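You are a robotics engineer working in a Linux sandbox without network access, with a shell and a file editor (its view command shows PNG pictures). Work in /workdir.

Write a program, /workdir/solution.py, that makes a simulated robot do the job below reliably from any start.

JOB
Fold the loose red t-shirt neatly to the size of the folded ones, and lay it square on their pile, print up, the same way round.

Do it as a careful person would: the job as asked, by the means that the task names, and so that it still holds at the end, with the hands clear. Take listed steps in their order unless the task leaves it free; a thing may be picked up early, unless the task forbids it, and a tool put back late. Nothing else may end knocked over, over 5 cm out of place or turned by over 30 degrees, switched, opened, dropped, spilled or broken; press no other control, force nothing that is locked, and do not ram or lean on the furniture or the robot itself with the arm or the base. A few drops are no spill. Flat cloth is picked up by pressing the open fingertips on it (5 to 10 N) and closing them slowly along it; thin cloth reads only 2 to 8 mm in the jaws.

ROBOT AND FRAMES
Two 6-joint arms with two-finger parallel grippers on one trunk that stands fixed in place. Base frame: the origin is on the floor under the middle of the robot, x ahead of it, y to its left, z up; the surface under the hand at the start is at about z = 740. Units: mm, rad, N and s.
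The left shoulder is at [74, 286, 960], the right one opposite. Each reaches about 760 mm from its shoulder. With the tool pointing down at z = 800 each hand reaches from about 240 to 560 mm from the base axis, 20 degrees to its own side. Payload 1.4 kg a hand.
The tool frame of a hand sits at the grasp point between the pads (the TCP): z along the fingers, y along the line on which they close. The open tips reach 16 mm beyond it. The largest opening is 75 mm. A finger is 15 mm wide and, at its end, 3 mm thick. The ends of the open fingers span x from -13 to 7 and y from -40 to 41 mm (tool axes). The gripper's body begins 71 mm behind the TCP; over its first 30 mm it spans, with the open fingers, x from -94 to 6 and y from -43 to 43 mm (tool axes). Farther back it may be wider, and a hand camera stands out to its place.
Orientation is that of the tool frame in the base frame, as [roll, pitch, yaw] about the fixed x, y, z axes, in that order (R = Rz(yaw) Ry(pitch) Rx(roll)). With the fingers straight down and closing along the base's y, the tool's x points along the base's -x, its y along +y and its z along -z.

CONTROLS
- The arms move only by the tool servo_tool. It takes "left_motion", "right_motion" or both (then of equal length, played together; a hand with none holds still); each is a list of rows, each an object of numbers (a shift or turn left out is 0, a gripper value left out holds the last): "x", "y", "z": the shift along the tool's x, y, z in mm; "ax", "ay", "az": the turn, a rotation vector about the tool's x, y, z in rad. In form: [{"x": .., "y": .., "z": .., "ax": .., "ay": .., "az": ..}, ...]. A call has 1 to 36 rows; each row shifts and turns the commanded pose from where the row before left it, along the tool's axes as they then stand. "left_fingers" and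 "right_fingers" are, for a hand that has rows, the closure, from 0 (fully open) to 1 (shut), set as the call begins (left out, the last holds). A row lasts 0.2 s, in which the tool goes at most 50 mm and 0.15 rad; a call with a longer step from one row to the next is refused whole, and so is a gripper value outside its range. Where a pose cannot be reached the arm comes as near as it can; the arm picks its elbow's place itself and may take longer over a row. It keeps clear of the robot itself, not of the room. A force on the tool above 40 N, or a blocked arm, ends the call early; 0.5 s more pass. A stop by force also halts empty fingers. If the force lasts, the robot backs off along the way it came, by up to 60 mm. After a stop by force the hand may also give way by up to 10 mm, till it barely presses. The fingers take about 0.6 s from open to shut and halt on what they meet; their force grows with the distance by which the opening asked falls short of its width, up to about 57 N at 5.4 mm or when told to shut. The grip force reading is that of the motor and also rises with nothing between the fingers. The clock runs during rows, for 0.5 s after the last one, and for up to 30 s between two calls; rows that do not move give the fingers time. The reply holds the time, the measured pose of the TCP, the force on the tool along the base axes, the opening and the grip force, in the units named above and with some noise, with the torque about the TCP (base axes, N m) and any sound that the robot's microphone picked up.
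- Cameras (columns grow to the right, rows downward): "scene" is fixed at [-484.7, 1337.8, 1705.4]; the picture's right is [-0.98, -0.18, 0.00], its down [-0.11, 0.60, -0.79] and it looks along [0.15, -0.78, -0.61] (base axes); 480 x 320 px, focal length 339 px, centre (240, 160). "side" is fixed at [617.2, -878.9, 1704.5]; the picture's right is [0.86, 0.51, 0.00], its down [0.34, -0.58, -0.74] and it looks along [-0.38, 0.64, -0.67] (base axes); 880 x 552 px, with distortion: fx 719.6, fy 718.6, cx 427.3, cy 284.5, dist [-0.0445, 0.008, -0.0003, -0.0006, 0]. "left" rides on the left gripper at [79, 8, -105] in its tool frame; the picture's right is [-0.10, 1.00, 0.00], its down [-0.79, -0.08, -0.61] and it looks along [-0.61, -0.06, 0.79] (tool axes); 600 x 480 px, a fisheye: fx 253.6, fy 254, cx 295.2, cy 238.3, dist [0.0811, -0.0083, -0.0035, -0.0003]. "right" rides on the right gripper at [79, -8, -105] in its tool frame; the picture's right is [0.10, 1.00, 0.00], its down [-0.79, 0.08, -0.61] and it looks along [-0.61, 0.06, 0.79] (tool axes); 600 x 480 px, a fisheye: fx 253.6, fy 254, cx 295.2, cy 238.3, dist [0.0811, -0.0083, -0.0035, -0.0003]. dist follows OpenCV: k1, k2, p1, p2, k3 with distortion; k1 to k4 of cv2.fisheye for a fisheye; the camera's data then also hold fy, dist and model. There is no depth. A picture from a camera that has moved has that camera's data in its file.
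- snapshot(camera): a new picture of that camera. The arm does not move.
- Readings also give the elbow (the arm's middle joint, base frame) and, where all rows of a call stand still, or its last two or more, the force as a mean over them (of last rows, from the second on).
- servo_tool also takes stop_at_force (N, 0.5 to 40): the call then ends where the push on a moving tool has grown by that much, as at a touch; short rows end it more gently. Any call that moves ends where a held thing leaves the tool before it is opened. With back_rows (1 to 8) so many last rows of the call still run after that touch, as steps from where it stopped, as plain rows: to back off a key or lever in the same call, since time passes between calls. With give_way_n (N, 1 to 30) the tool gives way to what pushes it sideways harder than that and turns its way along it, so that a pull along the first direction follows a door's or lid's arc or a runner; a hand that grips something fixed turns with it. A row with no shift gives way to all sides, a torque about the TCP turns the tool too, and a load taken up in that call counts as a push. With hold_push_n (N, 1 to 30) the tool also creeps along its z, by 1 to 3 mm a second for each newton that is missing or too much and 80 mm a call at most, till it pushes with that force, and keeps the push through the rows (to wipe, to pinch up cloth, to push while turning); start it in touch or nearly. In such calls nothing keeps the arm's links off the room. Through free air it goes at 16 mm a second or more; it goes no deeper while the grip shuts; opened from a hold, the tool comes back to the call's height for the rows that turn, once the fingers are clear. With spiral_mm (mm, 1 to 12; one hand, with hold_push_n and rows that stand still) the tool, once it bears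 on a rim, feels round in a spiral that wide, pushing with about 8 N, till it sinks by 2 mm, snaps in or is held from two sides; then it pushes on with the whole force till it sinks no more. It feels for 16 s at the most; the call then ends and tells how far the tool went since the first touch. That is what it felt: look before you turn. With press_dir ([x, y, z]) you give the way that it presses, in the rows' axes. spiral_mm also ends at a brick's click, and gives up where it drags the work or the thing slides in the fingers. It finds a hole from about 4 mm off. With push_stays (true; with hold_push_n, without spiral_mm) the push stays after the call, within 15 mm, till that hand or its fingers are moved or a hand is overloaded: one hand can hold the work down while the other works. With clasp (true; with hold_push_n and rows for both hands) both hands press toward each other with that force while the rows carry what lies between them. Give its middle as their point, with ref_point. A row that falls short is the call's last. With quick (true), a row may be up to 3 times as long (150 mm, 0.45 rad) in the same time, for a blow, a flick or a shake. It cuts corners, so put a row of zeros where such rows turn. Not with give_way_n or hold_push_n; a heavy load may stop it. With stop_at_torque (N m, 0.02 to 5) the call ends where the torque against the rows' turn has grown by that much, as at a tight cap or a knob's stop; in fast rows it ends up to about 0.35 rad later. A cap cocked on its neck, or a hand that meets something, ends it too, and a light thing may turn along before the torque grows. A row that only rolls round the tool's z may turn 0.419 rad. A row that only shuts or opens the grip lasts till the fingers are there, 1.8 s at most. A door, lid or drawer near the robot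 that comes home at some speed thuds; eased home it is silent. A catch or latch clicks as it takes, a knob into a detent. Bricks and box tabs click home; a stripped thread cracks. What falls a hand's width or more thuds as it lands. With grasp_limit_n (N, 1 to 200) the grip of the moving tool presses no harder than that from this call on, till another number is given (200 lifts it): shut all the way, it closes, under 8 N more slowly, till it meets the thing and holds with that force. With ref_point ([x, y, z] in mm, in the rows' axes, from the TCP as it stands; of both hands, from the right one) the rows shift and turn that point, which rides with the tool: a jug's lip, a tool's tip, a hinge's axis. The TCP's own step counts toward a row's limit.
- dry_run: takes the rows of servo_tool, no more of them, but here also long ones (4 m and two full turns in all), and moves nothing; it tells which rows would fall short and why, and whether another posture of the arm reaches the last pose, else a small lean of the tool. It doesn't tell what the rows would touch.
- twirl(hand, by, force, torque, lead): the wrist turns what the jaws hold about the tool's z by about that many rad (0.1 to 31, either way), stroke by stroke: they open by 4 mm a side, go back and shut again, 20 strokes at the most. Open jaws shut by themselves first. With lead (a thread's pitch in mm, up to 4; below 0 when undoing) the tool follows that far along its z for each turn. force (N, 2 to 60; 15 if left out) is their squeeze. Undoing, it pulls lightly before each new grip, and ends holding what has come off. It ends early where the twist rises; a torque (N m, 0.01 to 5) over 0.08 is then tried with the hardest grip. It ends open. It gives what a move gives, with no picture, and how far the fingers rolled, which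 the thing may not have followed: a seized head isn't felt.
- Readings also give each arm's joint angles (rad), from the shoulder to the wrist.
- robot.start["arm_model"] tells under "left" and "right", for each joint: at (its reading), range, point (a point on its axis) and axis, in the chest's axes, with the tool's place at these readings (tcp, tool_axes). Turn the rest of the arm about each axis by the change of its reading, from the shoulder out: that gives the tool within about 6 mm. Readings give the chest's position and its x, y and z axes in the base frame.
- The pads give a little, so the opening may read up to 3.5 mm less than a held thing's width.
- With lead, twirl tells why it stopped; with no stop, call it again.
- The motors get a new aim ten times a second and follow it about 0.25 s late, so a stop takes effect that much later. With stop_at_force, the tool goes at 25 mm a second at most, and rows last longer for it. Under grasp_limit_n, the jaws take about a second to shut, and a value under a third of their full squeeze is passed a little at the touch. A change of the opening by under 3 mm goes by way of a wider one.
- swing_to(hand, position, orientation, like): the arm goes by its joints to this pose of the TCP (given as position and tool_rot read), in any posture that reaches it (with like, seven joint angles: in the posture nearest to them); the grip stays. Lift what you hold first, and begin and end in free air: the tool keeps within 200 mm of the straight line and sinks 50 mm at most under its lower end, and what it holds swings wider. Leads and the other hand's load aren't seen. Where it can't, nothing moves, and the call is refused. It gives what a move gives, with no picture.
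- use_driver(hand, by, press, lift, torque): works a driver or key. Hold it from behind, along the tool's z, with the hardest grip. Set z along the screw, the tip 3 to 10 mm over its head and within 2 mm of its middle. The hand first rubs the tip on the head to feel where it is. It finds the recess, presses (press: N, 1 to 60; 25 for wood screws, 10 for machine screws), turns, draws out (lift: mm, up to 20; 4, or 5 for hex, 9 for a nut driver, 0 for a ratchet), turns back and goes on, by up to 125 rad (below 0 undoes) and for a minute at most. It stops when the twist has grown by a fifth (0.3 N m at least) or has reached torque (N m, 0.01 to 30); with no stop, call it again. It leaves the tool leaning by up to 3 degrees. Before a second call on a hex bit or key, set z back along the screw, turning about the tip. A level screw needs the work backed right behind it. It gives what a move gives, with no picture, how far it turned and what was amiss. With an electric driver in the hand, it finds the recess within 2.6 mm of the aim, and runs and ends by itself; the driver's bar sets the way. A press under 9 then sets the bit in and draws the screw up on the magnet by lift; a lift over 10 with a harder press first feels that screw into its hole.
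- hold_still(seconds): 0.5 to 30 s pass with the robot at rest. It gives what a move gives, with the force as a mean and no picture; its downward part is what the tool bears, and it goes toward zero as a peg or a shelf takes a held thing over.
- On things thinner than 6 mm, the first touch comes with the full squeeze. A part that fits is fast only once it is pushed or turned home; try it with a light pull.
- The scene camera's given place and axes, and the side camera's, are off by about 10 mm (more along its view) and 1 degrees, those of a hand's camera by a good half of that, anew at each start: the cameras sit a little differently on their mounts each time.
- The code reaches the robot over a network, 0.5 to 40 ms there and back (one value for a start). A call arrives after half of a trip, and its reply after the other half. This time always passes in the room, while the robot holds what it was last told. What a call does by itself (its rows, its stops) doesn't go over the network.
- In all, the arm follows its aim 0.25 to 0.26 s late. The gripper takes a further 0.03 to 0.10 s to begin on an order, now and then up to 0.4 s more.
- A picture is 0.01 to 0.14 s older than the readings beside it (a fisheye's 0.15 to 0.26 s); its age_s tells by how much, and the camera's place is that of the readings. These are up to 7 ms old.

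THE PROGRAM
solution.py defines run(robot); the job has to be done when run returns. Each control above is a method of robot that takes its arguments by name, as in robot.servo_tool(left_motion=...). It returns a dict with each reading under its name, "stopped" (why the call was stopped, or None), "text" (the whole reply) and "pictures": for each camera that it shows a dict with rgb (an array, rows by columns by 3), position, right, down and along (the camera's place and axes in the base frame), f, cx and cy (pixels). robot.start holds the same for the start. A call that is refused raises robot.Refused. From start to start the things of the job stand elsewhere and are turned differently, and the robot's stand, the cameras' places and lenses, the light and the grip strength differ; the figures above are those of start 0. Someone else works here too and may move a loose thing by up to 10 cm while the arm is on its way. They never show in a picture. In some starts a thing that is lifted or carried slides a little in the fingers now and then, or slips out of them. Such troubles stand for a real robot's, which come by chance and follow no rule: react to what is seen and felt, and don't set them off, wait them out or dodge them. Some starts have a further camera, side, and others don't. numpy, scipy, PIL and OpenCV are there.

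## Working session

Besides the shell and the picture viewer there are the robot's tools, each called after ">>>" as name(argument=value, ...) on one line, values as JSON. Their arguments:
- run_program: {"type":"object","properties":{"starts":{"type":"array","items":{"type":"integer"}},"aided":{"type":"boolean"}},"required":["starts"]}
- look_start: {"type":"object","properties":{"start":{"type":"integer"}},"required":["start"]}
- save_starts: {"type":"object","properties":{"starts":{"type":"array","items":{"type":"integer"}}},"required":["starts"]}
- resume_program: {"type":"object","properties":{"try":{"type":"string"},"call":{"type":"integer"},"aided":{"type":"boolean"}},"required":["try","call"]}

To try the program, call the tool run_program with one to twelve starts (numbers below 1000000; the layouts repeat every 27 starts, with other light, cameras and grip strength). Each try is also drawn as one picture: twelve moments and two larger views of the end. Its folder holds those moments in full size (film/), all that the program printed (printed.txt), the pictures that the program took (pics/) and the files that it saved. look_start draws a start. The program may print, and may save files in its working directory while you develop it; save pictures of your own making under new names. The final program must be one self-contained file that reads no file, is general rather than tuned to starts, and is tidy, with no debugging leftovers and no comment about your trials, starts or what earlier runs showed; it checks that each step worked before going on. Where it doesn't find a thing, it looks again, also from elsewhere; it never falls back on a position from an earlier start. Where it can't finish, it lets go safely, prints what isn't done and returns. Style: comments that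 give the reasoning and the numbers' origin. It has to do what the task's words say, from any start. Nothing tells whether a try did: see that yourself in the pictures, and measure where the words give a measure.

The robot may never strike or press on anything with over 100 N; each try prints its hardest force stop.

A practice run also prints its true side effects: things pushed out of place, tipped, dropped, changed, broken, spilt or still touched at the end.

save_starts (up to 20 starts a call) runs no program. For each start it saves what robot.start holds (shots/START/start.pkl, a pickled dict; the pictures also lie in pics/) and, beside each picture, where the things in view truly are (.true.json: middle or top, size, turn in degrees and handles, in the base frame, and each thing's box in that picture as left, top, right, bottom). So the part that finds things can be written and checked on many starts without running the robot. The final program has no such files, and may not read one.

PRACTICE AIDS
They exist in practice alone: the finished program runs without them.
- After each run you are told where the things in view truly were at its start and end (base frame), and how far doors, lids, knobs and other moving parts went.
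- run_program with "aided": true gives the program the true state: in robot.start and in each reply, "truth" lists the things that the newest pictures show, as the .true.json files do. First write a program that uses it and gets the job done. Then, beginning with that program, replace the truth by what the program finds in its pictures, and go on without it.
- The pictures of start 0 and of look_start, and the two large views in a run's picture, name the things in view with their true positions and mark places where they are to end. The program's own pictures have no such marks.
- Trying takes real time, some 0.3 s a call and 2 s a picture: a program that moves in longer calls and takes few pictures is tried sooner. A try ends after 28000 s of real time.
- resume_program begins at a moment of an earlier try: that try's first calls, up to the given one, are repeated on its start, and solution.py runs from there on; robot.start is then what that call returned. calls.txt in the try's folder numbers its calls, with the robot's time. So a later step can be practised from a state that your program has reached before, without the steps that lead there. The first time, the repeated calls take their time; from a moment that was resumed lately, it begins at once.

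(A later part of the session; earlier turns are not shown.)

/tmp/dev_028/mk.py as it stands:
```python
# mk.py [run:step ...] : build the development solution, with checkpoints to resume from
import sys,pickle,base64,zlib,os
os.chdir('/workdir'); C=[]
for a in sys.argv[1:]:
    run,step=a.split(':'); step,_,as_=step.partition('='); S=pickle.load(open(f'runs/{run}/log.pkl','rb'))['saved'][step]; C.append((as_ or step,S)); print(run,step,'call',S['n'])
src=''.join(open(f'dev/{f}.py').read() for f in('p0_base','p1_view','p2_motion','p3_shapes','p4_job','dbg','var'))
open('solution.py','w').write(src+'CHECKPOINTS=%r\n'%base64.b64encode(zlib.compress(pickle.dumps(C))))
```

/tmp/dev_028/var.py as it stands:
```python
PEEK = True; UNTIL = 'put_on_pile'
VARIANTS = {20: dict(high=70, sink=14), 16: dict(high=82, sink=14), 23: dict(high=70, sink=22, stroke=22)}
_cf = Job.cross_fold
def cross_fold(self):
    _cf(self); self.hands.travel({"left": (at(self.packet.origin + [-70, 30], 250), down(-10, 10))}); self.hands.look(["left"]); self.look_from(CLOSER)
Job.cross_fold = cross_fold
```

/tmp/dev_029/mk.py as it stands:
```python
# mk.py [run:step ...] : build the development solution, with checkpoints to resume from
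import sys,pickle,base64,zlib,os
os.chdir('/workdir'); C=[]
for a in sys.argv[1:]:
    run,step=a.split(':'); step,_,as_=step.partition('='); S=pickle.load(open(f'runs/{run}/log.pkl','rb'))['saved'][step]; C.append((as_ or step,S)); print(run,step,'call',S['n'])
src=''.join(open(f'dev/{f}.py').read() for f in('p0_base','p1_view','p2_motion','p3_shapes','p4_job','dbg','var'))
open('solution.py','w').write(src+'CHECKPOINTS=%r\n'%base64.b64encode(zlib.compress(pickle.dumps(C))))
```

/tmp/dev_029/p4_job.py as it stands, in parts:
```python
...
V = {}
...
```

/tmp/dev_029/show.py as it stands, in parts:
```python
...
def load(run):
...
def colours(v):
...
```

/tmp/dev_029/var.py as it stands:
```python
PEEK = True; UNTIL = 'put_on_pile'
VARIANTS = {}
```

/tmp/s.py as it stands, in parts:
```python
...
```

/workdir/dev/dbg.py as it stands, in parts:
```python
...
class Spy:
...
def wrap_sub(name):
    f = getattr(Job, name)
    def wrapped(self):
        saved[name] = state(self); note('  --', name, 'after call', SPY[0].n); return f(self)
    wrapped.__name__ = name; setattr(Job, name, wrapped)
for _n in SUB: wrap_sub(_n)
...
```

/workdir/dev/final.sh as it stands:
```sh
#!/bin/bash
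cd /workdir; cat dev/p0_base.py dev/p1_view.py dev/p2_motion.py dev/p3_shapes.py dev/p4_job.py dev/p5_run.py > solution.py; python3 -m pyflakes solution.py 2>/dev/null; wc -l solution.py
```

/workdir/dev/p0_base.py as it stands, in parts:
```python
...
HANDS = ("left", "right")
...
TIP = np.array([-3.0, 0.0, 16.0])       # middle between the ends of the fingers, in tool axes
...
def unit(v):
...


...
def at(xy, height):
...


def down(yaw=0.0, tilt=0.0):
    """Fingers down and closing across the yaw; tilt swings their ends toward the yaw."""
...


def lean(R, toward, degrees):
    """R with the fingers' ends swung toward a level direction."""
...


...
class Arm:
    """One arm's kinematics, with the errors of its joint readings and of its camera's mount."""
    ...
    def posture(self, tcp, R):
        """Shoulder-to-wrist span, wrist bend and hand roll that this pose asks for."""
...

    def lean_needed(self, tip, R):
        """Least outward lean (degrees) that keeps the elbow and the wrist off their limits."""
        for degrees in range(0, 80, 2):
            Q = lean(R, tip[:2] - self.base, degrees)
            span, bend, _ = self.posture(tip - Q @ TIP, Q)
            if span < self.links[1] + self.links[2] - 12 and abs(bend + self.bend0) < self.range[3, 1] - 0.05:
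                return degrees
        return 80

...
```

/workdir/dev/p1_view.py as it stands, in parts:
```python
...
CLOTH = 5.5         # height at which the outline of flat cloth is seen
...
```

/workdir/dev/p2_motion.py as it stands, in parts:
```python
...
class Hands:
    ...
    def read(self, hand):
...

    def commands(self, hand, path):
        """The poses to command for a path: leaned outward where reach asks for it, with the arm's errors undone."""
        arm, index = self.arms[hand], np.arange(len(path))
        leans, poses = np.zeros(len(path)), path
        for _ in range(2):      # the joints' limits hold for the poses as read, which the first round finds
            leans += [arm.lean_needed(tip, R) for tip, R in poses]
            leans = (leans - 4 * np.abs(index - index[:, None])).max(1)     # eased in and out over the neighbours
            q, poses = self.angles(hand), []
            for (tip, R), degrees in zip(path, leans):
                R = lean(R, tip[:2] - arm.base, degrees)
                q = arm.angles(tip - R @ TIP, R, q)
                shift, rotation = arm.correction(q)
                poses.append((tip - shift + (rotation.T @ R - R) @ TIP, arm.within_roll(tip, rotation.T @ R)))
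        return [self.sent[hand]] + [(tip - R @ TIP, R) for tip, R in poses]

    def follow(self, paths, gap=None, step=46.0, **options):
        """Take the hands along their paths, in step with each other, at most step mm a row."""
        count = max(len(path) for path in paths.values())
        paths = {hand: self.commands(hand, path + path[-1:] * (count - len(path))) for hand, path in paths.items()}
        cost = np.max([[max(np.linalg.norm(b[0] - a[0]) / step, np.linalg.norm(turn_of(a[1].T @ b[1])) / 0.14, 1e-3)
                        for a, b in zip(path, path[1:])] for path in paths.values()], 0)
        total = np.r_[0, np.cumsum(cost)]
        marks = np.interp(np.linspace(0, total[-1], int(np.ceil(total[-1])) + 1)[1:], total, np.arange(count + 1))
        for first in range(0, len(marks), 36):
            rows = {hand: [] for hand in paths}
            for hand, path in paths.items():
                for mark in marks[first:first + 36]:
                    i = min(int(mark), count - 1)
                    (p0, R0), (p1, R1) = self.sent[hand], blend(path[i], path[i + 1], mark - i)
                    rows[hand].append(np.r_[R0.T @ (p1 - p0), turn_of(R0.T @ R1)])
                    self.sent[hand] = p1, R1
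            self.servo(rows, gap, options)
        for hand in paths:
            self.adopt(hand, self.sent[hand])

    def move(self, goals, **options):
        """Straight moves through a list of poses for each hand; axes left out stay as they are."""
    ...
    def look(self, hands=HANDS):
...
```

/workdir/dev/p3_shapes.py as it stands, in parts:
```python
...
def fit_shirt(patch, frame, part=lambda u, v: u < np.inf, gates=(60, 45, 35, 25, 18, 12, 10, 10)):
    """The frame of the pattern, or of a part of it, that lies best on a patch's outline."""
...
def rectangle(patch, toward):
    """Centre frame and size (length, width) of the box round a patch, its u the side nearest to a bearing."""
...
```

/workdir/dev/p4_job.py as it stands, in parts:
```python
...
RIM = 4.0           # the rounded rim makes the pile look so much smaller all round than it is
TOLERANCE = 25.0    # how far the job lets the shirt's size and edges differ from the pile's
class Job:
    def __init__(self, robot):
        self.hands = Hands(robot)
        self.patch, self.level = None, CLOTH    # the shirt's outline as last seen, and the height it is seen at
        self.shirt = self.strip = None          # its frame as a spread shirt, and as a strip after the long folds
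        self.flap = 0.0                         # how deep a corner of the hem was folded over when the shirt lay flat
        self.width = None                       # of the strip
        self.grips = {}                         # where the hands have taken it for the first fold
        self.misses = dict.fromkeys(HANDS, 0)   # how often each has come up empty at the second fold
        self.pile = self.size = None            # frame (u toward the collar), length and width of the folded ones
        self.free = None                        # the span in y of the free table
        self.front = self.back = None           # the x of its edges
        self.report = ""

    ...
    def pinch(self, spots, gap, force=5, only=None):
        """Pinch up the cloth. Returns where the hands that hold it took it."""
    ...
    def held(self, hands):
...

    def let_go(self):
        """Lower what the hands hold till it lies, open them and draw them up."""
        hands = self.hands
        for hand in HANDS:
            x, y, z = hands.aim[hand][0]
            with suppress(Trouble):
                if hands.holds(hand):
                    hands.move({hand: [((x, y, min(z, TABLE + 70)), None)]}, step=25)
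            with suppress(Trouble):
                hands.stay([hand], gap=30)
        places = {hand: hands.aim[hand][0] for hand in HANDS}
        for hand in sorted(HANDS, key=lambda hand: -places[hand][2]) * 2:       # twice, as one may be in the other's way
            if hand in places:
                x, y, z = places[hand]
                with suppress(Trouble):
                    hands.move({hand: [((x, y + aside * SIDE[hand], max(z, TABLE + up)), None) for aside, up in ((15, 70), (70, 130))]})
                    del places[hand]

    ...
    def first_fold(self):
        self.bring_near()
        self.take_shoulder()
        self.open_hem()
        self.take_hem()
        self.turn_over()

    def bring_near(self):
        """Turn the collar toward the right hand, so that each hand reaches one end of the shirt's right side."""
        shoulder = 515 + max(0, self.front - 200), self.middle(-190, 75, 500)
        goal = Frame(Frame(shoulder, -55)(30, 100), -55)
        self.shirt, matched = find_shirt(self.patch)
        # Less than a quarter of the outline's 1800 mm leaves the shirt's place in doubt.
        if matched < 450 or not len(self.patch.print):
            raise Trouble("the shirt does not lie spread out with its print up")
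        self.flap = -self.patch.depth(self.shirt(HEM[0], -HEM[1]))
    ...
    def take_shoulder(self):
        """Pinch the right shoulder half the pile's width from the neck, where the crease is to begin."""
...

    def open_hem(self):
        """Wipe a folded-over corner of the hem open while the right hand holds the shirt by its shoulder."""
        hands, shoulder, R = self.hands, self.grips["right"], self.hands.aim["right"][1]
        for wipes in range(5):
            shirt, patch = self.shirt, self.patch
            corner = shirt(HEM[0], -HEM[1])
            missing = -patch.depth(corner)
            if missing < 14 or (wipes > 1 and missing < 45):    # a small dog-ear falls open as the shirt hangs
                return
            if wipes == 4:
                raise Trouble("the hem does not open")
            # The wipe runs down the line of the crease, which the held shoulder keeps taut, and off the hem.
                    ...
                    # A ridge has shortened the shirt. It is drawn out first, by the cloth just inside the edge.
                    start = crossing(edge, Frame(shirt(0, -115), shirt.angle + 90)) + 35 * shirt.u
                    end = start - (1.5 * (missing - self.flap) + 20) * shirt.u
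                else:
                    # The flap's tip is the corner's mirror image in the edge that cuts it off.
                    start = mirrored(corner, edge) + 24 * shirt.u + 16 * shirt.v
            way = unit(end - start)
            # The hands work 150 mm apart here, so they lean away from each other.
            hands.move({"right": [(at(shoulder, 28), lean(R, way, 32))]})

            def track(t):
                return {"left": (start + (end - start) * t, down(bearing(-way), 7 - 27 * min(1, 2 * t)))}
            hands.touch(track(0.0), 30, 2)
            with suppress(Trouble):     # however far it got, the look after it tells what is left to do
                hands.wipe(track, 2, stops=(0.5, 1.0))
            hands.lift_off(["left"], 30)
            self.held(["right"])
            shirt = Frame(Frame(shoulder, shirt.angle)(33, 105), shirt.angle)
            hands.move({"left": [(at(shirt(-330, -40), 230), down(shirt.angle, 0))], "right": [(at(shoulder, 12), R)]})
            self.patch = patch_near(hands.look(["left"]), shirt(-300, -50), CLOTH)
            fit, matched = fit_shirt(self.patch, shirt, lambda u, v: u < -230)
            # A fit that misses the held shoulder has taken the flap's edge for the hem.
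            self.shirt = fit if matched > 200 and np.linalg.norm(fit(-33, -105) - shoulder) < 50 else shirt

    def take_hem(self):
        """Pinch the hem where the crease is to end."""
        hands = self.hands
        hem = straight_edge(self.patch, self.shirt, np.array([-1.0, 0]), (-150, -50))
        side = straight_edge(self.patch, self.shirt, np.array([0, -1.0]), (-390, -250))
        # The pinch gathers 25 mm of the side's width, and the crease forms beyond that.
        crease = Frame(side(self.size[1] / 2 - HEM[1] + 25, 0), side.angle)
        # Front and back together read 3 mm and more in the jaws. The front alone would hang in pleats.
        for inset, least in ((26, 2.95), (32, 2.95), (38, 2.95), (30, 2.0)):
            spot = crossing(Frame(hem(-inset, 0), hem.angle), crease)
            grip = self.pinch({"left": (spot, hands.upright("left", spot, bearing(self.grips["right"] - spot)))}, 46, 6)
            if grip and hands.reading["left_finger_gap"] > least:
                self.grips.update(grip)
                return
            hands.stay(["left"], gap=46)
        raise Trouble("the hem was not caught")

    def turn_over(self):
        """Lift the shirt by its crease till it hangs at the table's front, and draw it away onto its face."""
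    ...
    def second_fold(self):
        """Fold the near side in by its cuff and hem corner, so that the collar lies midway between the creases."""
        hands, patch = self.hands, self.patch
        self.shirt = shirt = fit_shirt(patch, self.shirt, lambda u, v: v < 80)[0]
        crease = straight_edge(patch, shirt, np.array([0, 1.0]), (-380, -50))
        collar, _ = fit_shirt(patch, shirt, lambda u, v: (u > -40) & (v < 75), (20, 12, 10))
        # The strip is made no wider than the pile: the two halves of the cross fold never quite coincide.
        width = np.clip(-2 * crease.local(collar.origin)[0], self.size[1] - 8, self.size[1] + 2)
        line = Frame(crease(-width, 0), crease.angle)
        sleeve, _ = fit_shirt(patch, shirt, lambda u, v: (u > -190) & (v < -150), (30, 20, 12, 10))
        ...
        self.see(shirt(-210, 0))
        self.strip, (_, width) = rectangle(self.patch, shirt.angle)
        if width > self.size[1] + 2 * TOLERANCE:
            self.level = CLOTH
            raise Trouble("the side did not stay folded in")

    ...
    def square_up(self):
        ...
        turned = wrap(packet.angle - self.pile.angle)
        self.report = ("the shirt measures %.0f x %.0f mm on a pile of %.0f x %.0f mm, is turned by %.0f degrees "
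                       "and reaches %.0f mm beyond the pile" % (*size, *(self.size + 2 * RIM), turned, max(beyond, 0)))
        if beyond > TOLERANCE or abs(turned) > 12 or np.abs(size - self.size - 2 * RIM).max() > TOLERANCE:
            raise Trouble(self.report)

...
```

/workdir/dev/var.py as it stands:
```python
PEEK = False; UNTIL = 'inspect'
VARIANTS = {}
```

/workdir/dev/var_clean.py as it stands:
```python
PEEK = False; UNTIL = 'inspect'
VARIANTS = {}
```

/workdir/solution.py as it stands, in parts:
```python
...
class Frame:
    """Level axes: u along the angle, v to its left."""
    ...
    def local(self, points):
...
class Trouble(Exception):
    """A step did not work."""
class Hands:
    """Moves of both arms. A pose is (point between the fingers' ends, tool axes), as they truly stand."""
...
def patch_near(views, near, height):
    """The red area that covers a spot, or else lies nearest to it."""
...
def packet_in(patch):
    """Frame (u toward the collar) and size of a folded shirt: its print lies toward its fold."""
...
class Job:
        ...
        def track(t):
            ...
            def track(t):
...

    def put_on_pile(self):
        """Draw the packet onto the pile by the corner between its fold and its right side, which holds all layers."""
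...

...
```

View /workdir/view/a.png

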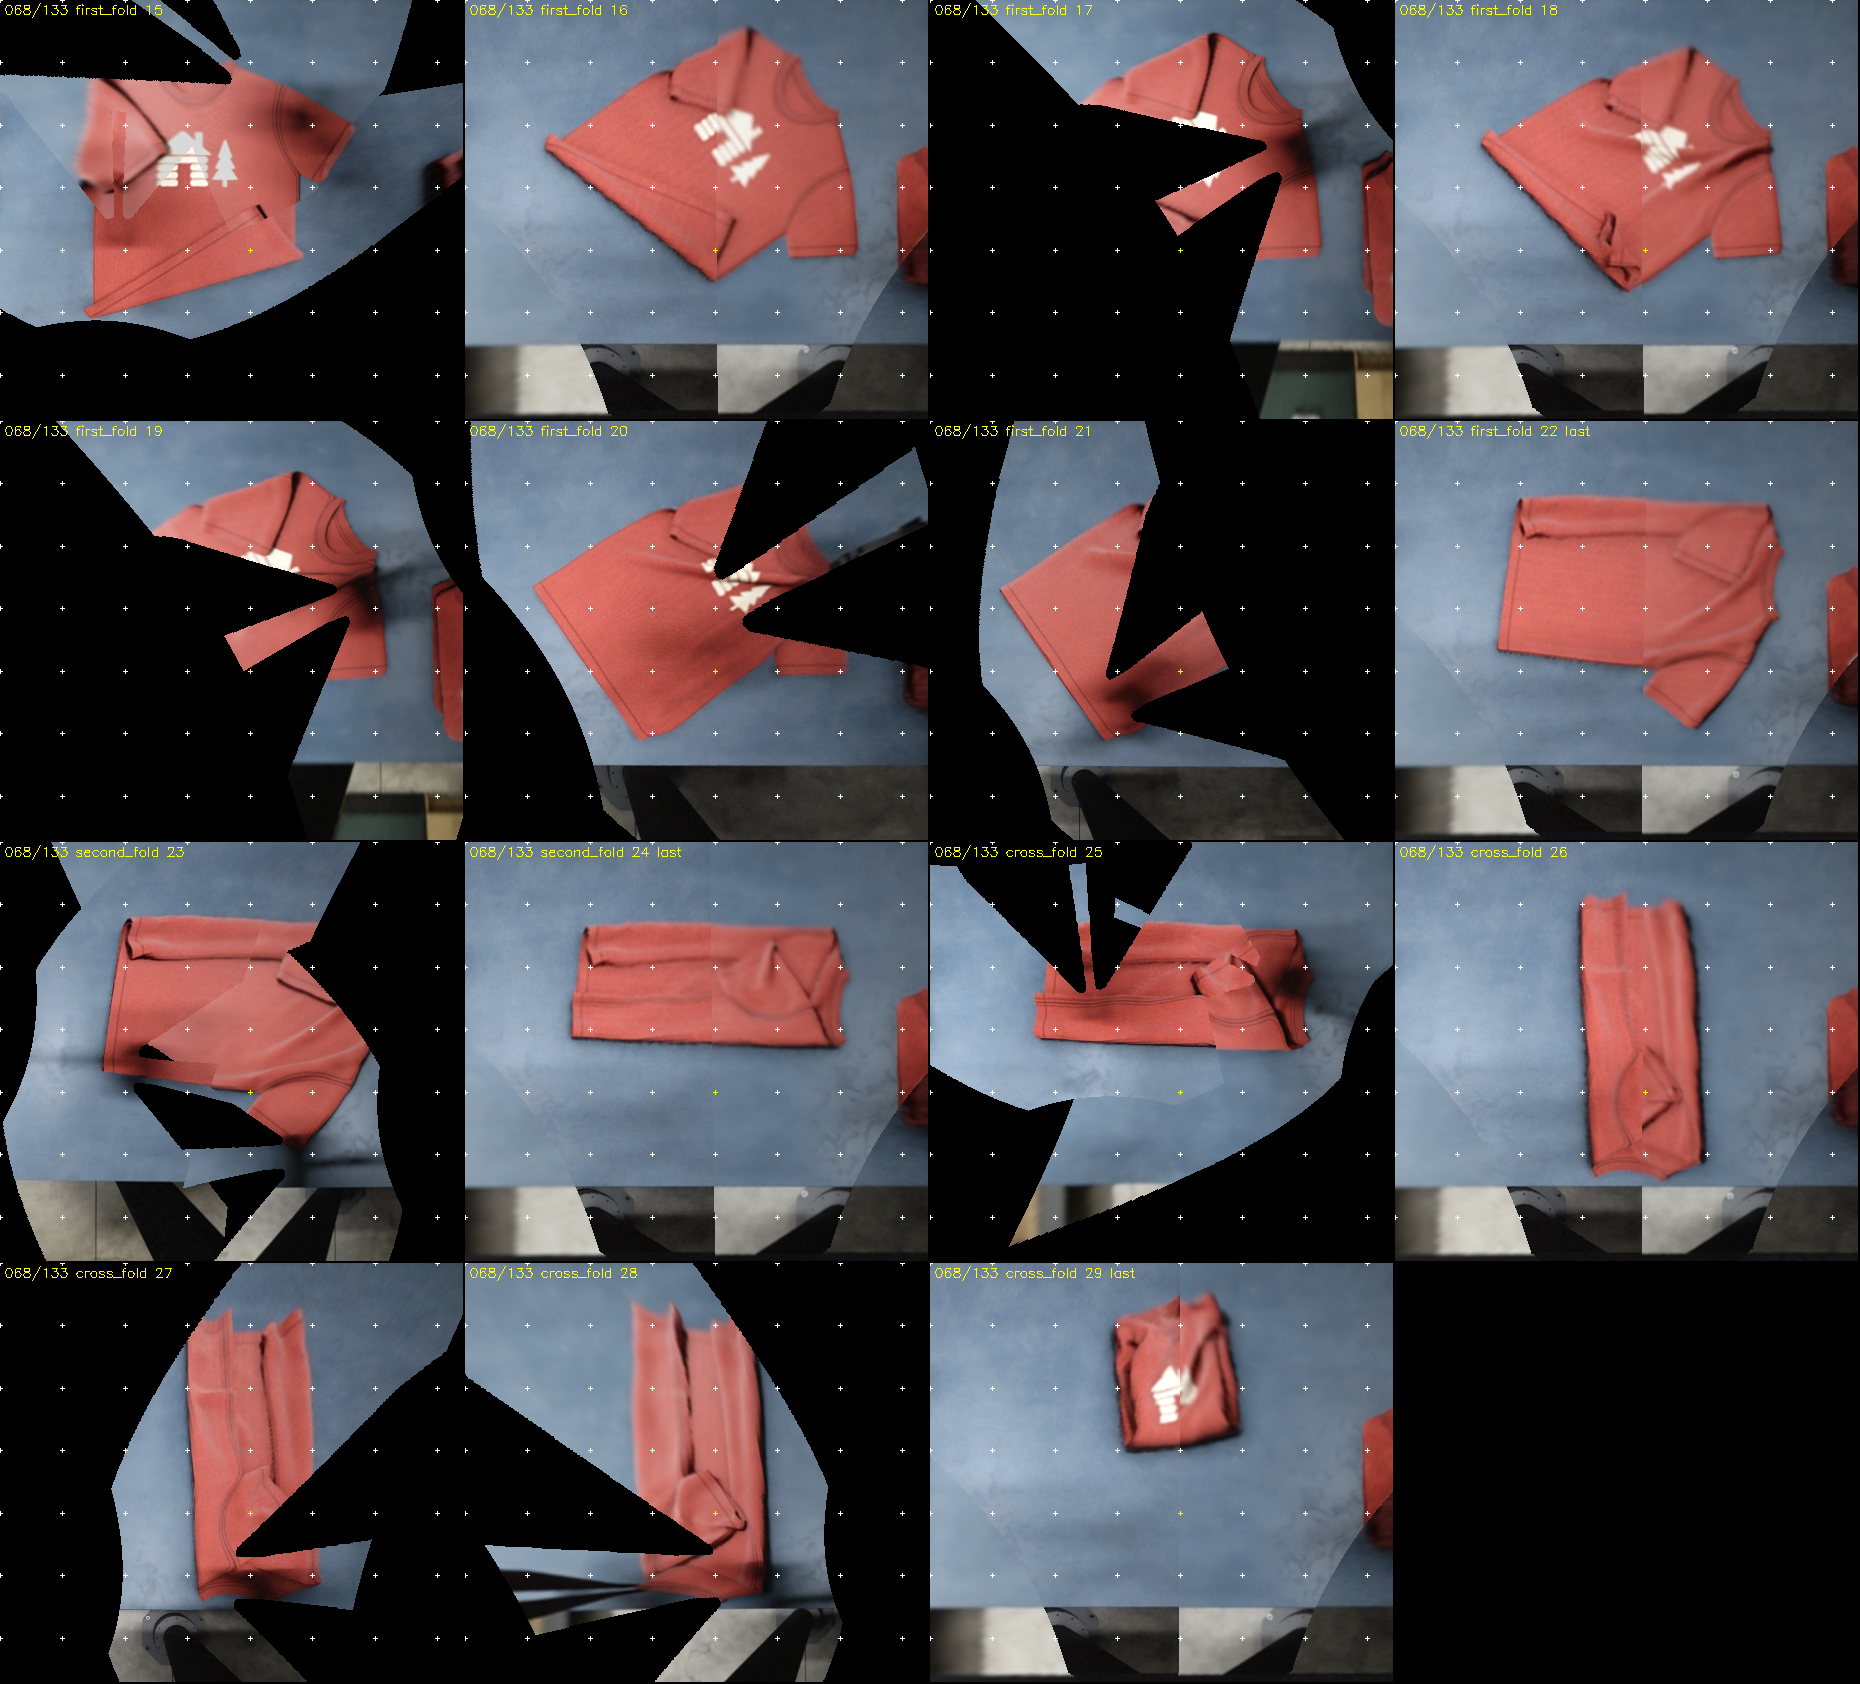

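```bash
cd /workdir; grep -h "out of reach" runs/04[4-9]*/trace.txt runs/05*/trace.txt runs/06*/trace.txt | grep -v TROUBLE | cut -c1-420; cat > dev/tbend.py <<'E'
import sys; sys.path.insert(0,'/workdir/dev')
from show import *
L=pickle.load(open('/workdir/runs/068_start133/log.pkl','rb'))
arm=Arm.__new__(Arm); arm.__dict__.update(L['arms']['left'])
print(arm.range, arm.bend0, arm.links, arm.error.round(3))
for xy in ((477,-48),(440,-5),(404,36),(382,61),(350,100),(300,160)):
  for tilt in (7,-6,-13,-20):
    R=down(-50,tilt); out=[]
    for z in (20,0,-20,-40):
        tip=at(xy,z); span,bend,_=arm.posture(tip-R@TIP,R); out.append('%.0f %.2f L%d'%(span,bend+arm.bend0,arm.lean_needed(tip,R)))
    print(xy,tilt,out)
E
python3 dev/tbend.py
```

```text
 39 t= 44.5 r= 118 bring_near.slide.approach.travel | l n25 [325  40 125] off[ 4 90 51] F[-1  1  0] g16.6 | r n25 [573 -21 111] off[-45 -89  34] F[-2 -1 -1] g15.6  left hand out of reach, approached as far as the arm can: row 22 (row 22: the arm would meet the other arm; short by 24.0 mm and 0.035 rad) right hand out of reach, approached as far as the arm can: row 22 (row 22: the arm would meet the other arm; short b
 68 t= 82.4 r= 441 open_hem.wipe | l n7 [404  36   4] off[ 22 -25   1] F[-1  2  4] g30.2  left hand out of reach, approached as far as the arm can: row 7 (row 7: joint 4 at its end (1 is at the shoulder); short by 5.0 mm and 0.017 rad)
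 70 t= 84.4 r= 461 open_hem | l n5 [412  59  84] off[ -36  -50 -146] F[-1  0  0] g30.2 | r n5 [ 556 -178   14] off[-6 -4  1] F[2 1 0] g3.4  left hand out of reach, approached as far as the arm can: row 2 (row 2: joint 4 at its end (1 is at the shoulder); short by 24.0 mm and 0.017 rad)
[[-2.58309  3.01942]
 [-1.53589  2.05949]
 [ 0.03491  3.05433]
 [-1.53589  1.53589]
 [ 0.03491  3.10669]
 [-2.05949  2.05949]] 1.3310968390650268 [np.float64(20.020239758804085), np.float64(264.01554878453646), np.float64(252.29167643820517), np.float64(73.90514968514361)] [ 2.000e-03 -5.000e-03 -7.000e-03  2.900e-02 -2.100e-02 -2.400e-02
  0.000e+00 -1.000e-03  1.000e-03 -1.000e-03 -3.000e-03 -7.000e-03
  7.459e+00 -4.349e+00  6.890e-01  5.100e+00  2.742e+00 -5.214e+00]
(477, -48) 7 ['536 1.32 L8', '534 1.28 L8', '533 1.25 L8', '532 1.21 L8']
(477, -48) -6 ['592 1.52 L20', '591 1.49 L20', '590 1.45 L20', '590 1.42 L20']
(477, -48) -13 ['621 1.62 L28', '620 1.59 L28', '619 1.56 L28', '620 1.52 L28']
(477, -48) -20 ['648 1.72 L34', '648 1.69 L34', '648 1.66 L34', '649 1.63 L34']
(440, -5) 7 ['480 0.95 L0', '478 0.90 L0', '477 0.85 L0', '477 0.81 L0']
(440, -5) -6 ['536 1.53 L8', '535 1.49 L8', '534 1.45 L8', '534 1.42 L8']
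(440, -5) -13 ['565 1.63 L16', '564 1.59 L14', '563 1.56 L14', '564 1.52 L14']
(440, -5) -20 ['592 1.72 L22', '592 1.69 L22', '592 1.65 L22', '592 1.62 L22']
(404, 36) 7 ['427 0.74 L0', '425 0.68 L0', '423 0.63 L0', '423 0.58 L0']
(404, 36) -6 ['482 1.17 L0', '481 1.12 L0', '480 1.07 L0', '480 1.03 L0']
(404, 36) -13 ['511 1.49 L2', '510 1.43 L2', '509 1.39 L2', '510 1.35 L2']
(404, 36) -20 ['538 1.72 L10', '538 1.69 L10', '538 1.65 L10', '539 1.61 L10']
(382, 61) 7 ['395 0.64 L0', '392 0.58 L0', '391 0.53 L0', '390 0.48 L0']
(382, 61) -6 ['450 1.02 L0', '448 0.97 L0', '447 0.92 L0', '447 0.88 L0']
(382, 61) -13 ['478 1.24 L0', '477 1.19 L0', '476 1.15 L0', '477 1.11 L0']
(382, 61) -20 ['505 1.52 L2', '505 1.47 L2', '505 1.43 L2', '506 1.40 L2']
(350, 100) 7 ['347 0.52 L0', '344 0.46 L0', '342 0.40 L0', '341 0.34 L0']
(350, 100) -6 ['401 0.86 L0', '399 0.80 L0', '398 0.75 L0', '398 0.70 L0']
(350, 100) -13 ['429 1.04 L0', '428 0.99 L0', '427 0.94 L0', '428 0.90 L0']
(350, 100) -20 ['456 1.23 L0', '455 1.18 L0', '455 1.14 L0', '456 1.10 L0']
(300, 160) 7 ['273 0.38 L0', '270 0.30 L0', '267 0.22 L0', '267 0.15 L0']
(300, 160) -6 ['326 0.67 L0', '324 0.60 L0', '322 0.54 L0', '322 0.48 L0']
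(300, 160) -13 ['354 0.82 L0', '352 0.76 L0', '351 0.70 L0', '352 0.65 L0']
(300, 160) -20 ['380 0.98 L0', '379 0.92 L0', '379 0.87 L0', '380 0.82 L0']
```

```bash
cd /workdir; mkdir -p dev/old/v68; cp dev/p[0-5]_*.py dev/old/v68/; cp solution.py dev/old/solution_068_tidy.py
cat > dev/tcollar.py <<'E'
import sys; sys.path.insert(0,'/workdir/dev')
from show import *
for run in sys.argv[1:]:
    L,looks=load(run)
    def pack(views,h,near):
        p=patch_near([colours(v) for v in views],near,h); f,s=packet_in(p); return f.local(p.print.mean(0)).round(1)
    S=L['saved']['end']['job']; pile=Frame(*S['pile'][1:])
    pl=[l for l in looks if l[1]=='put_on_pile'][:2]; en=[l for l in looks if l[1]=='inspect'][-2:]
    a=pack(pl[0][3]+pl[1][3],38,pile.origin); b=pack(en[0][3]+en[1][3],54,pile.origin)
    print(run,a,b,(b-a).round(1))
E
python3 dev/tcollar.py $(ls runs | grep "^068_\|^050_")
```

```text
050_start54 [-48.3   4.7] [-39.1  -6.6] [  9.2 -11.3]
050_start55 [-47.5   3.2] [-45.1 -10.1] [  2.4 -13.3]
050_start57 [-47.3   3.2] [-33.   -4.2] [14.3 -7.4]
050_start58 [-47.9   4.1] [-51.3 -10.7] [ -3.4 -14.8]
050_start59 [-47.5   2.7] [-41.4  -9.4] [  6.1 -12.1]
050_start61 [-47.3   3.4] [-44.8  -9.1] [  2.5 -12.5]
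050_start62 [-48.    4.2] [-37.4  -4.1] [10.6 -8.3]
050_start63 [-47.5   4.6] [-36.7 -13. ] [ 10.8 -17.6]
050_start64 [-48.2   3.5] [-42.4 -11.9] [  5.8 -15.4]
050_start70 [-47.9   3.2] [-38.7  -6.4] [ 9.2 -9.6]
050_start72 [-47.7   3.2] [-39.7  -9.8] [  8. -13.]
050_start75 [-48.3   3.2] [-38.4  -6.1] [ 9.9 -9.3]
068_start108 [-48.5   2.8] [-44.7 -11.7] [  3.8 -14.5]
068_start109 [-47.3   4.6] [-40.1 -13.7] [  7.2 -18.3]
068_start111 [-48.1   3.2] [-37.2  -8.8] [ 10.9 -12. ]
068_start112 [-47.5   4.6] [-42.8 -12. ] [  4.7 -16.6]
068_start113 [-47.4   4.1] [-39.  -13.2] [  8.4 -17.3]
068_start115 [-47.1   4.2] [-34.3 -10.6] [ 12.8 -14.8]
068_start116 [-48.    4.1] [-40.8 -10.4] [  7.2 -14.5]
068_start117 [-47.8   3.6] [-38.6 -10.8] [  9.2 -14.4]
068_start118 [-49.3   3.5] [-36.4  -4.3] [12.9 -7.8]
068_start120 [-47.9   4.1] [-38.3 -15.2] [  9.6 -19.3]
068_start122 [-47.9   3.5] [-35.7  -7.9] [ 12.2 -11.4]
068_start133 [-47.2   6.1] [-40.3  14.8] [6.9 8.7]
```

```bash
cd /workdir; python3 - <<'E'
def sub(p,old,new):
    s=open(p).read(); assert s.count(old)==1,(p,old,s.count(old)); open(p,'w').write(s.replace(old,new))
sub('dev/p0_base.py','''    def lean_needed(self, tip, R):
        """Least outward lean (degrees) that keeps the elbow and the wrist off their limits."""
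''','''    def lean_needed(self, tip, R, spare=0.0):
        """Least outward lean (degrees) that keeps the elbow and the wrist off their limits, with reach to spare."""
        tip = tip + np.r_[spare * unit(tip[:2] - self.base), 0]
''')
sub('dev/p2_motion.py','''    def commands(self, hand, path):
''','''    def commands(self, hand, path, spare):
''')
sub('dev/p2_motion.py','''[arm.lean_needed(tip, R) for tip, R in poses]''','''[arm.lean_needed(tip, R, spare) for tip, R in poses]''')
sub('dev/p2_motion.py','''        paths = {hand: self.commands(hand, path + path[-1:] * (count - len(path))) for hand, path in paths.items()}
''','''        spare = 15 if "hold_push_n" in options else 0       # pressing lets the command creep about so far
        paths = {hand: self.commands(hand, path + path[-1:] * (count - len(path)), spare) for hand, path in paths.items()}
''')
p='dev/p4_job.py'
sub(p,'''    def let_go(self):
        """Lower what the hands hold till it lies, open them and draw them up."""
        hands = self.hands
        for hand in HANDS:
''','''    def let_go(self, which=HANDS):
        """Lower what the hands hold till it lies, open them and draw them up."""
        hands = self.hands
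        for hand in which:
''')
sub(p,'''        places = {hand: hands.aim[hand][0] for hand in HANDS}
        for hand in sorted(HANDS, key''','''        places = {hand: hands.aim[hand][0] for hand in which}
        for hand in sorted(which, key''')
sub(p,'''        self.take_shoulder()
        self.open_hem()
        self.take_hem()
        self.turn_over()
''','''        self.take_shoulder()
        upright = self.hands.aim["right"][1]
        try:
            self.open_hem(upright)
            self.take_hem()
        except Trouble:
            # The left hand begins anew on its own: a released shoulder keeps a pleat, which misleads the next pinch.
            self.let_go(["left"])
            self.see_hem(upright)
            self.open_hem(upright)
            self.take_hem()
        self.turn_over()
''')
s=open(p).read()
old=s[s.index('''            self.held(["right"])
            shirt = Frame(Frame(shoulder'''):s.index("    def take_hem(self):")]
sub(p,old,'''            self.see_hem(upright)

    def see_hem(self, upright):
        """Find the hem with the left hand, while the right one stands upright again with the shoulder."""
        hands, shoulder = self.hands, self.grips["right"]
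        self.held(["right"])
        shirt = Frame(Frame(shoulder, self.shirt.angle)(33, 105), self.shirt.angle)
        hands.move({"left": [(at(shirt(-330, -40), 230), down(shirt.angle, 0))], "right": [(at(shoulder, 12), upright)]})
        self.patch = patch_near(hands.look(["left"]), shirt(-300, -50), CLOTH)
        fit, matched = fit_shirt(self.patch, shirt, lambda u, v: u < -230)
        # A fit that misses the held shoulder has taken the flap's edge for the hem.
        self.shirt = fit if matched > 200 and np.linalg.norm(fit(-33, -105) - shoulder) < 50 else shirt

''')
sub(p,'''    def open_hem(self):''','''    def open_hem(self, upright):''')
sub(p,'''        hands, shoulder, R = self.hands, self.grips["right"], self.hands.aim["right"][1]
''','''        hands, shoulder = self.hands, self.grips["right"]
''')
sub(p,'''lean(R, way, 32))]})''','''lean(upright, way, 32))]})''')
sub(p,'''        self.width = None                       # of the strip
''','''        self.width = self.off_centre = None     # of the strip, and how far the collar lies from its middle line
''')
sub(p,'''        width = np.clip(-2 * crease.local(collar.origin)[0], self.size[1] - 8, self.size[1] + 2)
''','''        half = -crease.local(collar.origin)[0]
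        width = np.clip(2 * half, self.size[1] - 8, self.size[1] + 2)
''')
sub(p,'''        self.strip, (_, width) = rectangle(self.patch, shirt.angle)
''','''        self.strip, (_, width) = rectangle(self.patch, shirt.angle)
        self.off_centre = abs(half - width / 2)
''')
sub(p,'''        self.report = ("the shirt measures %.0f x %.0f mm on a pile of %.0f x %.0f mm, is turned by %.0f degrees "
                       "and reaches %.0f mm beyond the pile" % (*size, *(self.size + 2 * RIM), turned, max(beyond, 0)))
        if beyond > TOLERANCE or abs(turned) > 12 or np.abs(size - self.size - 2 * RIM).max() > TOLERANCE:
''','''        self.report = ("the shirt measures %.0f x %.0f mm on a pile of %.0f x %.0f mm, is turned by %.0f degrees, "
                       "reaches %.0f mm beyond the pile and has its collar %.0f mm off its middle"
                       % (*size, *(self.size + 2 * RIM), turned, max(beyond, 0), self.off_centre))
        if max(beyond, self.off_centre, *np.abs(size - self.size - 2 * RIM)) > TOLERANCE or abs(turned) > 12:
''')
# dev harness: sub-steps now take arguments
s=open('dev/dbg.py').read()
s=s.replace("def wrapped(self):","def wrapped(self, *a):").replace("return f(self)\n    wrapped","return f(self, *a)\n    wrapped")
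open('dev/dbg.py','w').write(s)
E
sed -n '/    def first_fold/,/    def take_hem/p' dev/p4_job.py; grep -h "^    {.*'strip'" runs/068_start108/trace.txt | head -1 | cut -c1-100
python3 - <<'E'
import re,glob,numpy as np
for f in sorted(glob.glob('/workdir/runs/068_*/trace.txt')+glob.glob('/workdir/runs/050_*/trace.txt')):
    t=open(f).read(); t=t[t.index('== second_fold'):]
    num=lambda l:[float(x) for x in re.findall(r'-?\d+\.?\d*',l.split('fold',1)[1])]
    L=t.split('\n'); cr=num([l for l in L if 'straight_edge@second' in l][0]); co=num([l for l in L if 'fit_shirt@second' in l][1]); w=num([l for l in L if 'rectangle@second' in l][0])[-1]
    a=np.radians(cr[2]); d=(np.array(cr[:2])-co[:2])@[np.cos(a),np.sin(a)]
    print(f.split('/')[3], round(d), round(w), round(d-w/2))
E
```

```text
    def first_fold(self):
        self.bring_near()
        self.take_shoulder()
        upright = self.hands.aim["right"][1]
        try:
            self.open_hem(upright)
            self.take_hem()
        except Trouble:
            # The left hand begins anew on its own: a released shoulder keeps a pleat, which misleads the next pinch.
            self.let_go(["left"])
            self.see_hem(upright)
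            self.open_hem(upright)
            self.take_hem()
        self.turn_over()

    def bring_near(self):
        """Turn the collar toward the right hand, so that each hand reaches one end of the shirt's right side."""
        shoulder = 515 + max(0, self.front - 200), self.middle(-190, 75, 500)
        goal = Frame(Frame(shoulder, -55)(30, 100), -55)
        self.shirt, matched = find_shirt(self.patch)
        # Less than a quarter of the outline's 1800 mm leaves the shirt's place in doubt.
        if matched < 450 or not len(self.patch.print):
            raise Trouble("the shirt does not lie spread out with its print up")
        self.flap = -self.patch.depth(self.shirt(HEM[0], -HEM[1]))
        for _ in range(3):
            self.shirt, matched = fit_shirt(self.patch, self.shirt, lambda u, v: (u > -300) & (v < 60), (40, 30, 20, 14, 10, 10))
            if matched < 250:
                raise Trouble("the shirt is crumpled")
            turned = wrap(goal.angle - self.shirt.angle)
            if abs(turned) < 9 and np.linalg.norm(self.shirt(-30, -100) - goal(-30, -100)) < 30:
                return
            # Spots far apart on a diagonal draw the cloth between them round instead of rucking it.
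            self.slide(self.shirt, goal, {"left": (-275, 122), "right": (-80, -135)}, (-210, 0),
                       {"left": -25 - turned / 2, "right": 25 - turned / 2})
            self.shirt = goal
        raise Trouble("the shirt does not slide into reach")

    def take_shoulder(self):
        """Pinch the right shoulder half the pile's width from the neck, where the crease is to begin."""
        top, _ = fit_shirt(self.patch, self.shirt, lambda u, v: (u > -100) & (v < 110), (25, 18, 12, 10))
        spot = top(-33, -self.size[1] / 2 - 4)      # 22 mm below the seam, so that the whole fingertips bear on cloth
        # The hand begins rolled far to the left, as it has to turn to the right with the shirt.
        self.grips = self.pinch({"right": (spot, self.hands.upright("right", spot, top.angle + 172))}, 30)
        if not self.grips:
            raise Trouble("the shoulder was not caught")

    def open_hem(self, upright):
        """Wipe a folded-over corner of the hem open while the right hand holds the shirt by its shoulder."""
        hands, shoulder = self.hands, self.grips["right"]
        for wipes in range(5):
            shirt, patch = self.shirt, self.patch
            corner = shirt(HEM[0], -HEM[1])
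            missing = -patch.depth(corner)
            if missing < 14 or (wipes > 1 and missing < 45):    # a small dog-ear falls open as the shirt hangs
                return
            if wipes == 4:
                raise Trouble("the hem does not open")
            # The wipe runs down the line of the crease, which the held shoulder keeps taut, and off the hem.
            start, end = shirt(-300, -115), shirt(HEM[0] - 28, -122)
            if missing > 45:
                u, v = shirt.local(patch.points).T
                inside = patch.seen & (u < -180) & (u > HEM[0] + 15) & (v > 25 - HEM[1]) & (v < 60)
                edge = line_through(patch.points[inside], bearing(patch.normals[inside].mean(0)))
                if missing > self.flap + 20:
                    # A ridge has shortened the shirt. It is drawn out first, by the cloth just inside the edge.
                    start = crossing(edge, Frame(shirt(0, -115), shirt.angle + 90)) + 35 * shirt.u
                    end = start - (1.5 * (missing - self.flap) + 20) * shirt.u
                else:
                    # The flap's tip is the corner's mirror image in the edge that cuts it off.
                    start = mirrored(corner, edge) + 24 * shirt.u + 16 * shirt.v
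            way = unit(end - start)
            # The hands work 150 mm apart here, so they lean away from each other.
            hands.move({"right": [(at(shoulder, 28), lean(upright, way, 32))]})

            def track(t):
                return {"left": (start + (end - start) * t, down(bearing(-way), 7 - 27 * min(1, 2 * t)))}
            hands.touch(track(0.0), 30, 2)
            with suppress(Trouble):     # however far it got, the look after it tells what is left to do
                hands.wipe(track, 2, stops=(0.5, 1.0))
            hands.lift_off(["left"], 30)
            self.see_hem(upright)

    def see_hem(self, upright):
        """Find the hem with the left hand, while the right one stands upright again with the shoulder."""
        hands, shoulder = self.hands, self.grips["right"]
        self.held(["right"])
        shirt = Frame(Frame(shoulder, self.shirt.angle)(33, 105), self.shirt.angle)
        hands.move({"left": [(at(shirt(-330, -40), 230), down(shirt.angle, 0))], "right": [(at(shoulder, 12), upright)]})
        self.patch = patch_near(hands.look(["left"]), shirt(-300, -50), CLOTH)
        fit, matched = fit_shirt(self.patch, shirt, lambda u, v: u < -230)
        # A fit that misses the held shoulder has taken the flap's edge for the hem.
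        self.shirt = fit if matched > 200 and np.linalg.norm(fit(-33, -105) - shoulder) < 50 else shirt

    def take_hem(self):
    {'level': 12.0, 'shirt': ([552.0, -205.0], -90.5), 'strip': ([537.0, 4.0], -90.5), 'flap': 104.3
050_start54 87 180 -4
050_start55 92 190 -3
050_start57 95 193 -2
050_start58 93 192 -3
050_start59 92 191 -4
050_start61 84 182 -7
050_start62 89 186 -4
050_start63 94 191 -2
050_start64 89 189 -6
050_start70 90 187 -3
050_start72 89 189 -5
050_start75 93 192 -3
068_start108 91 182 0
068_start109 94 192 -2
068_start111 94 193 -2
068_start112 86 184 -6
068_start113 93 195 -4
068_start115 86 181 -4
068_start116 91 192 -5
068_start117 95 193 -1
068_start118 90 185 -3
068_start120 95 192 -1
068_start122 92 194 -6
068_start133 125 192 29
```

```bash
cd /workdir; cp dev/var_clean.py dev/var.py; sed -i "s/UNTIL = 'inspect'/UNTIL = 'second_fold'/; s/VARIANTS = {}/VARIANTS = {0: dict(fault='touch'), 1: dict(fault='wipe')}/" dev/var.py
cat >> dev/var.py <<'E'
_touch, _wipe, _seehem = Hands.touch, Hands.wipe, Job.see_hem
def touch(self, spots, gap, force, height=0.0):
    _touch(self, spots, gap, force, height)
    if V.get('fault') == 'touch' and list(spots) == ['left']: V['fault'] = None; raise Trouble('injected')
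def wipe(self, track, force, stops=(0.2, 0.55, 1.0), step=20.0):
    if V.get('fault') == 'wipe' and list(track(0)) == ['left']:
        V['fault'] = 'see'; _wipe(self, track, force, stops[:1], step); raise Trouble('injected')
    _wipe(self, track, force, stops, step)
def see_hem(self, upright):
    if V.get('fault') == 'see': V['fault'] = None; raise Trouble('injected')
    _seehem(self, upright)
Hands.touch, Hands.wipe, Job.see_hem = touch, wipe, see_hem
E
python3 dev/mk.py; python3 -c "import ast;ast.parse(open('solution.py').read())"
```

```text
(no output)
```

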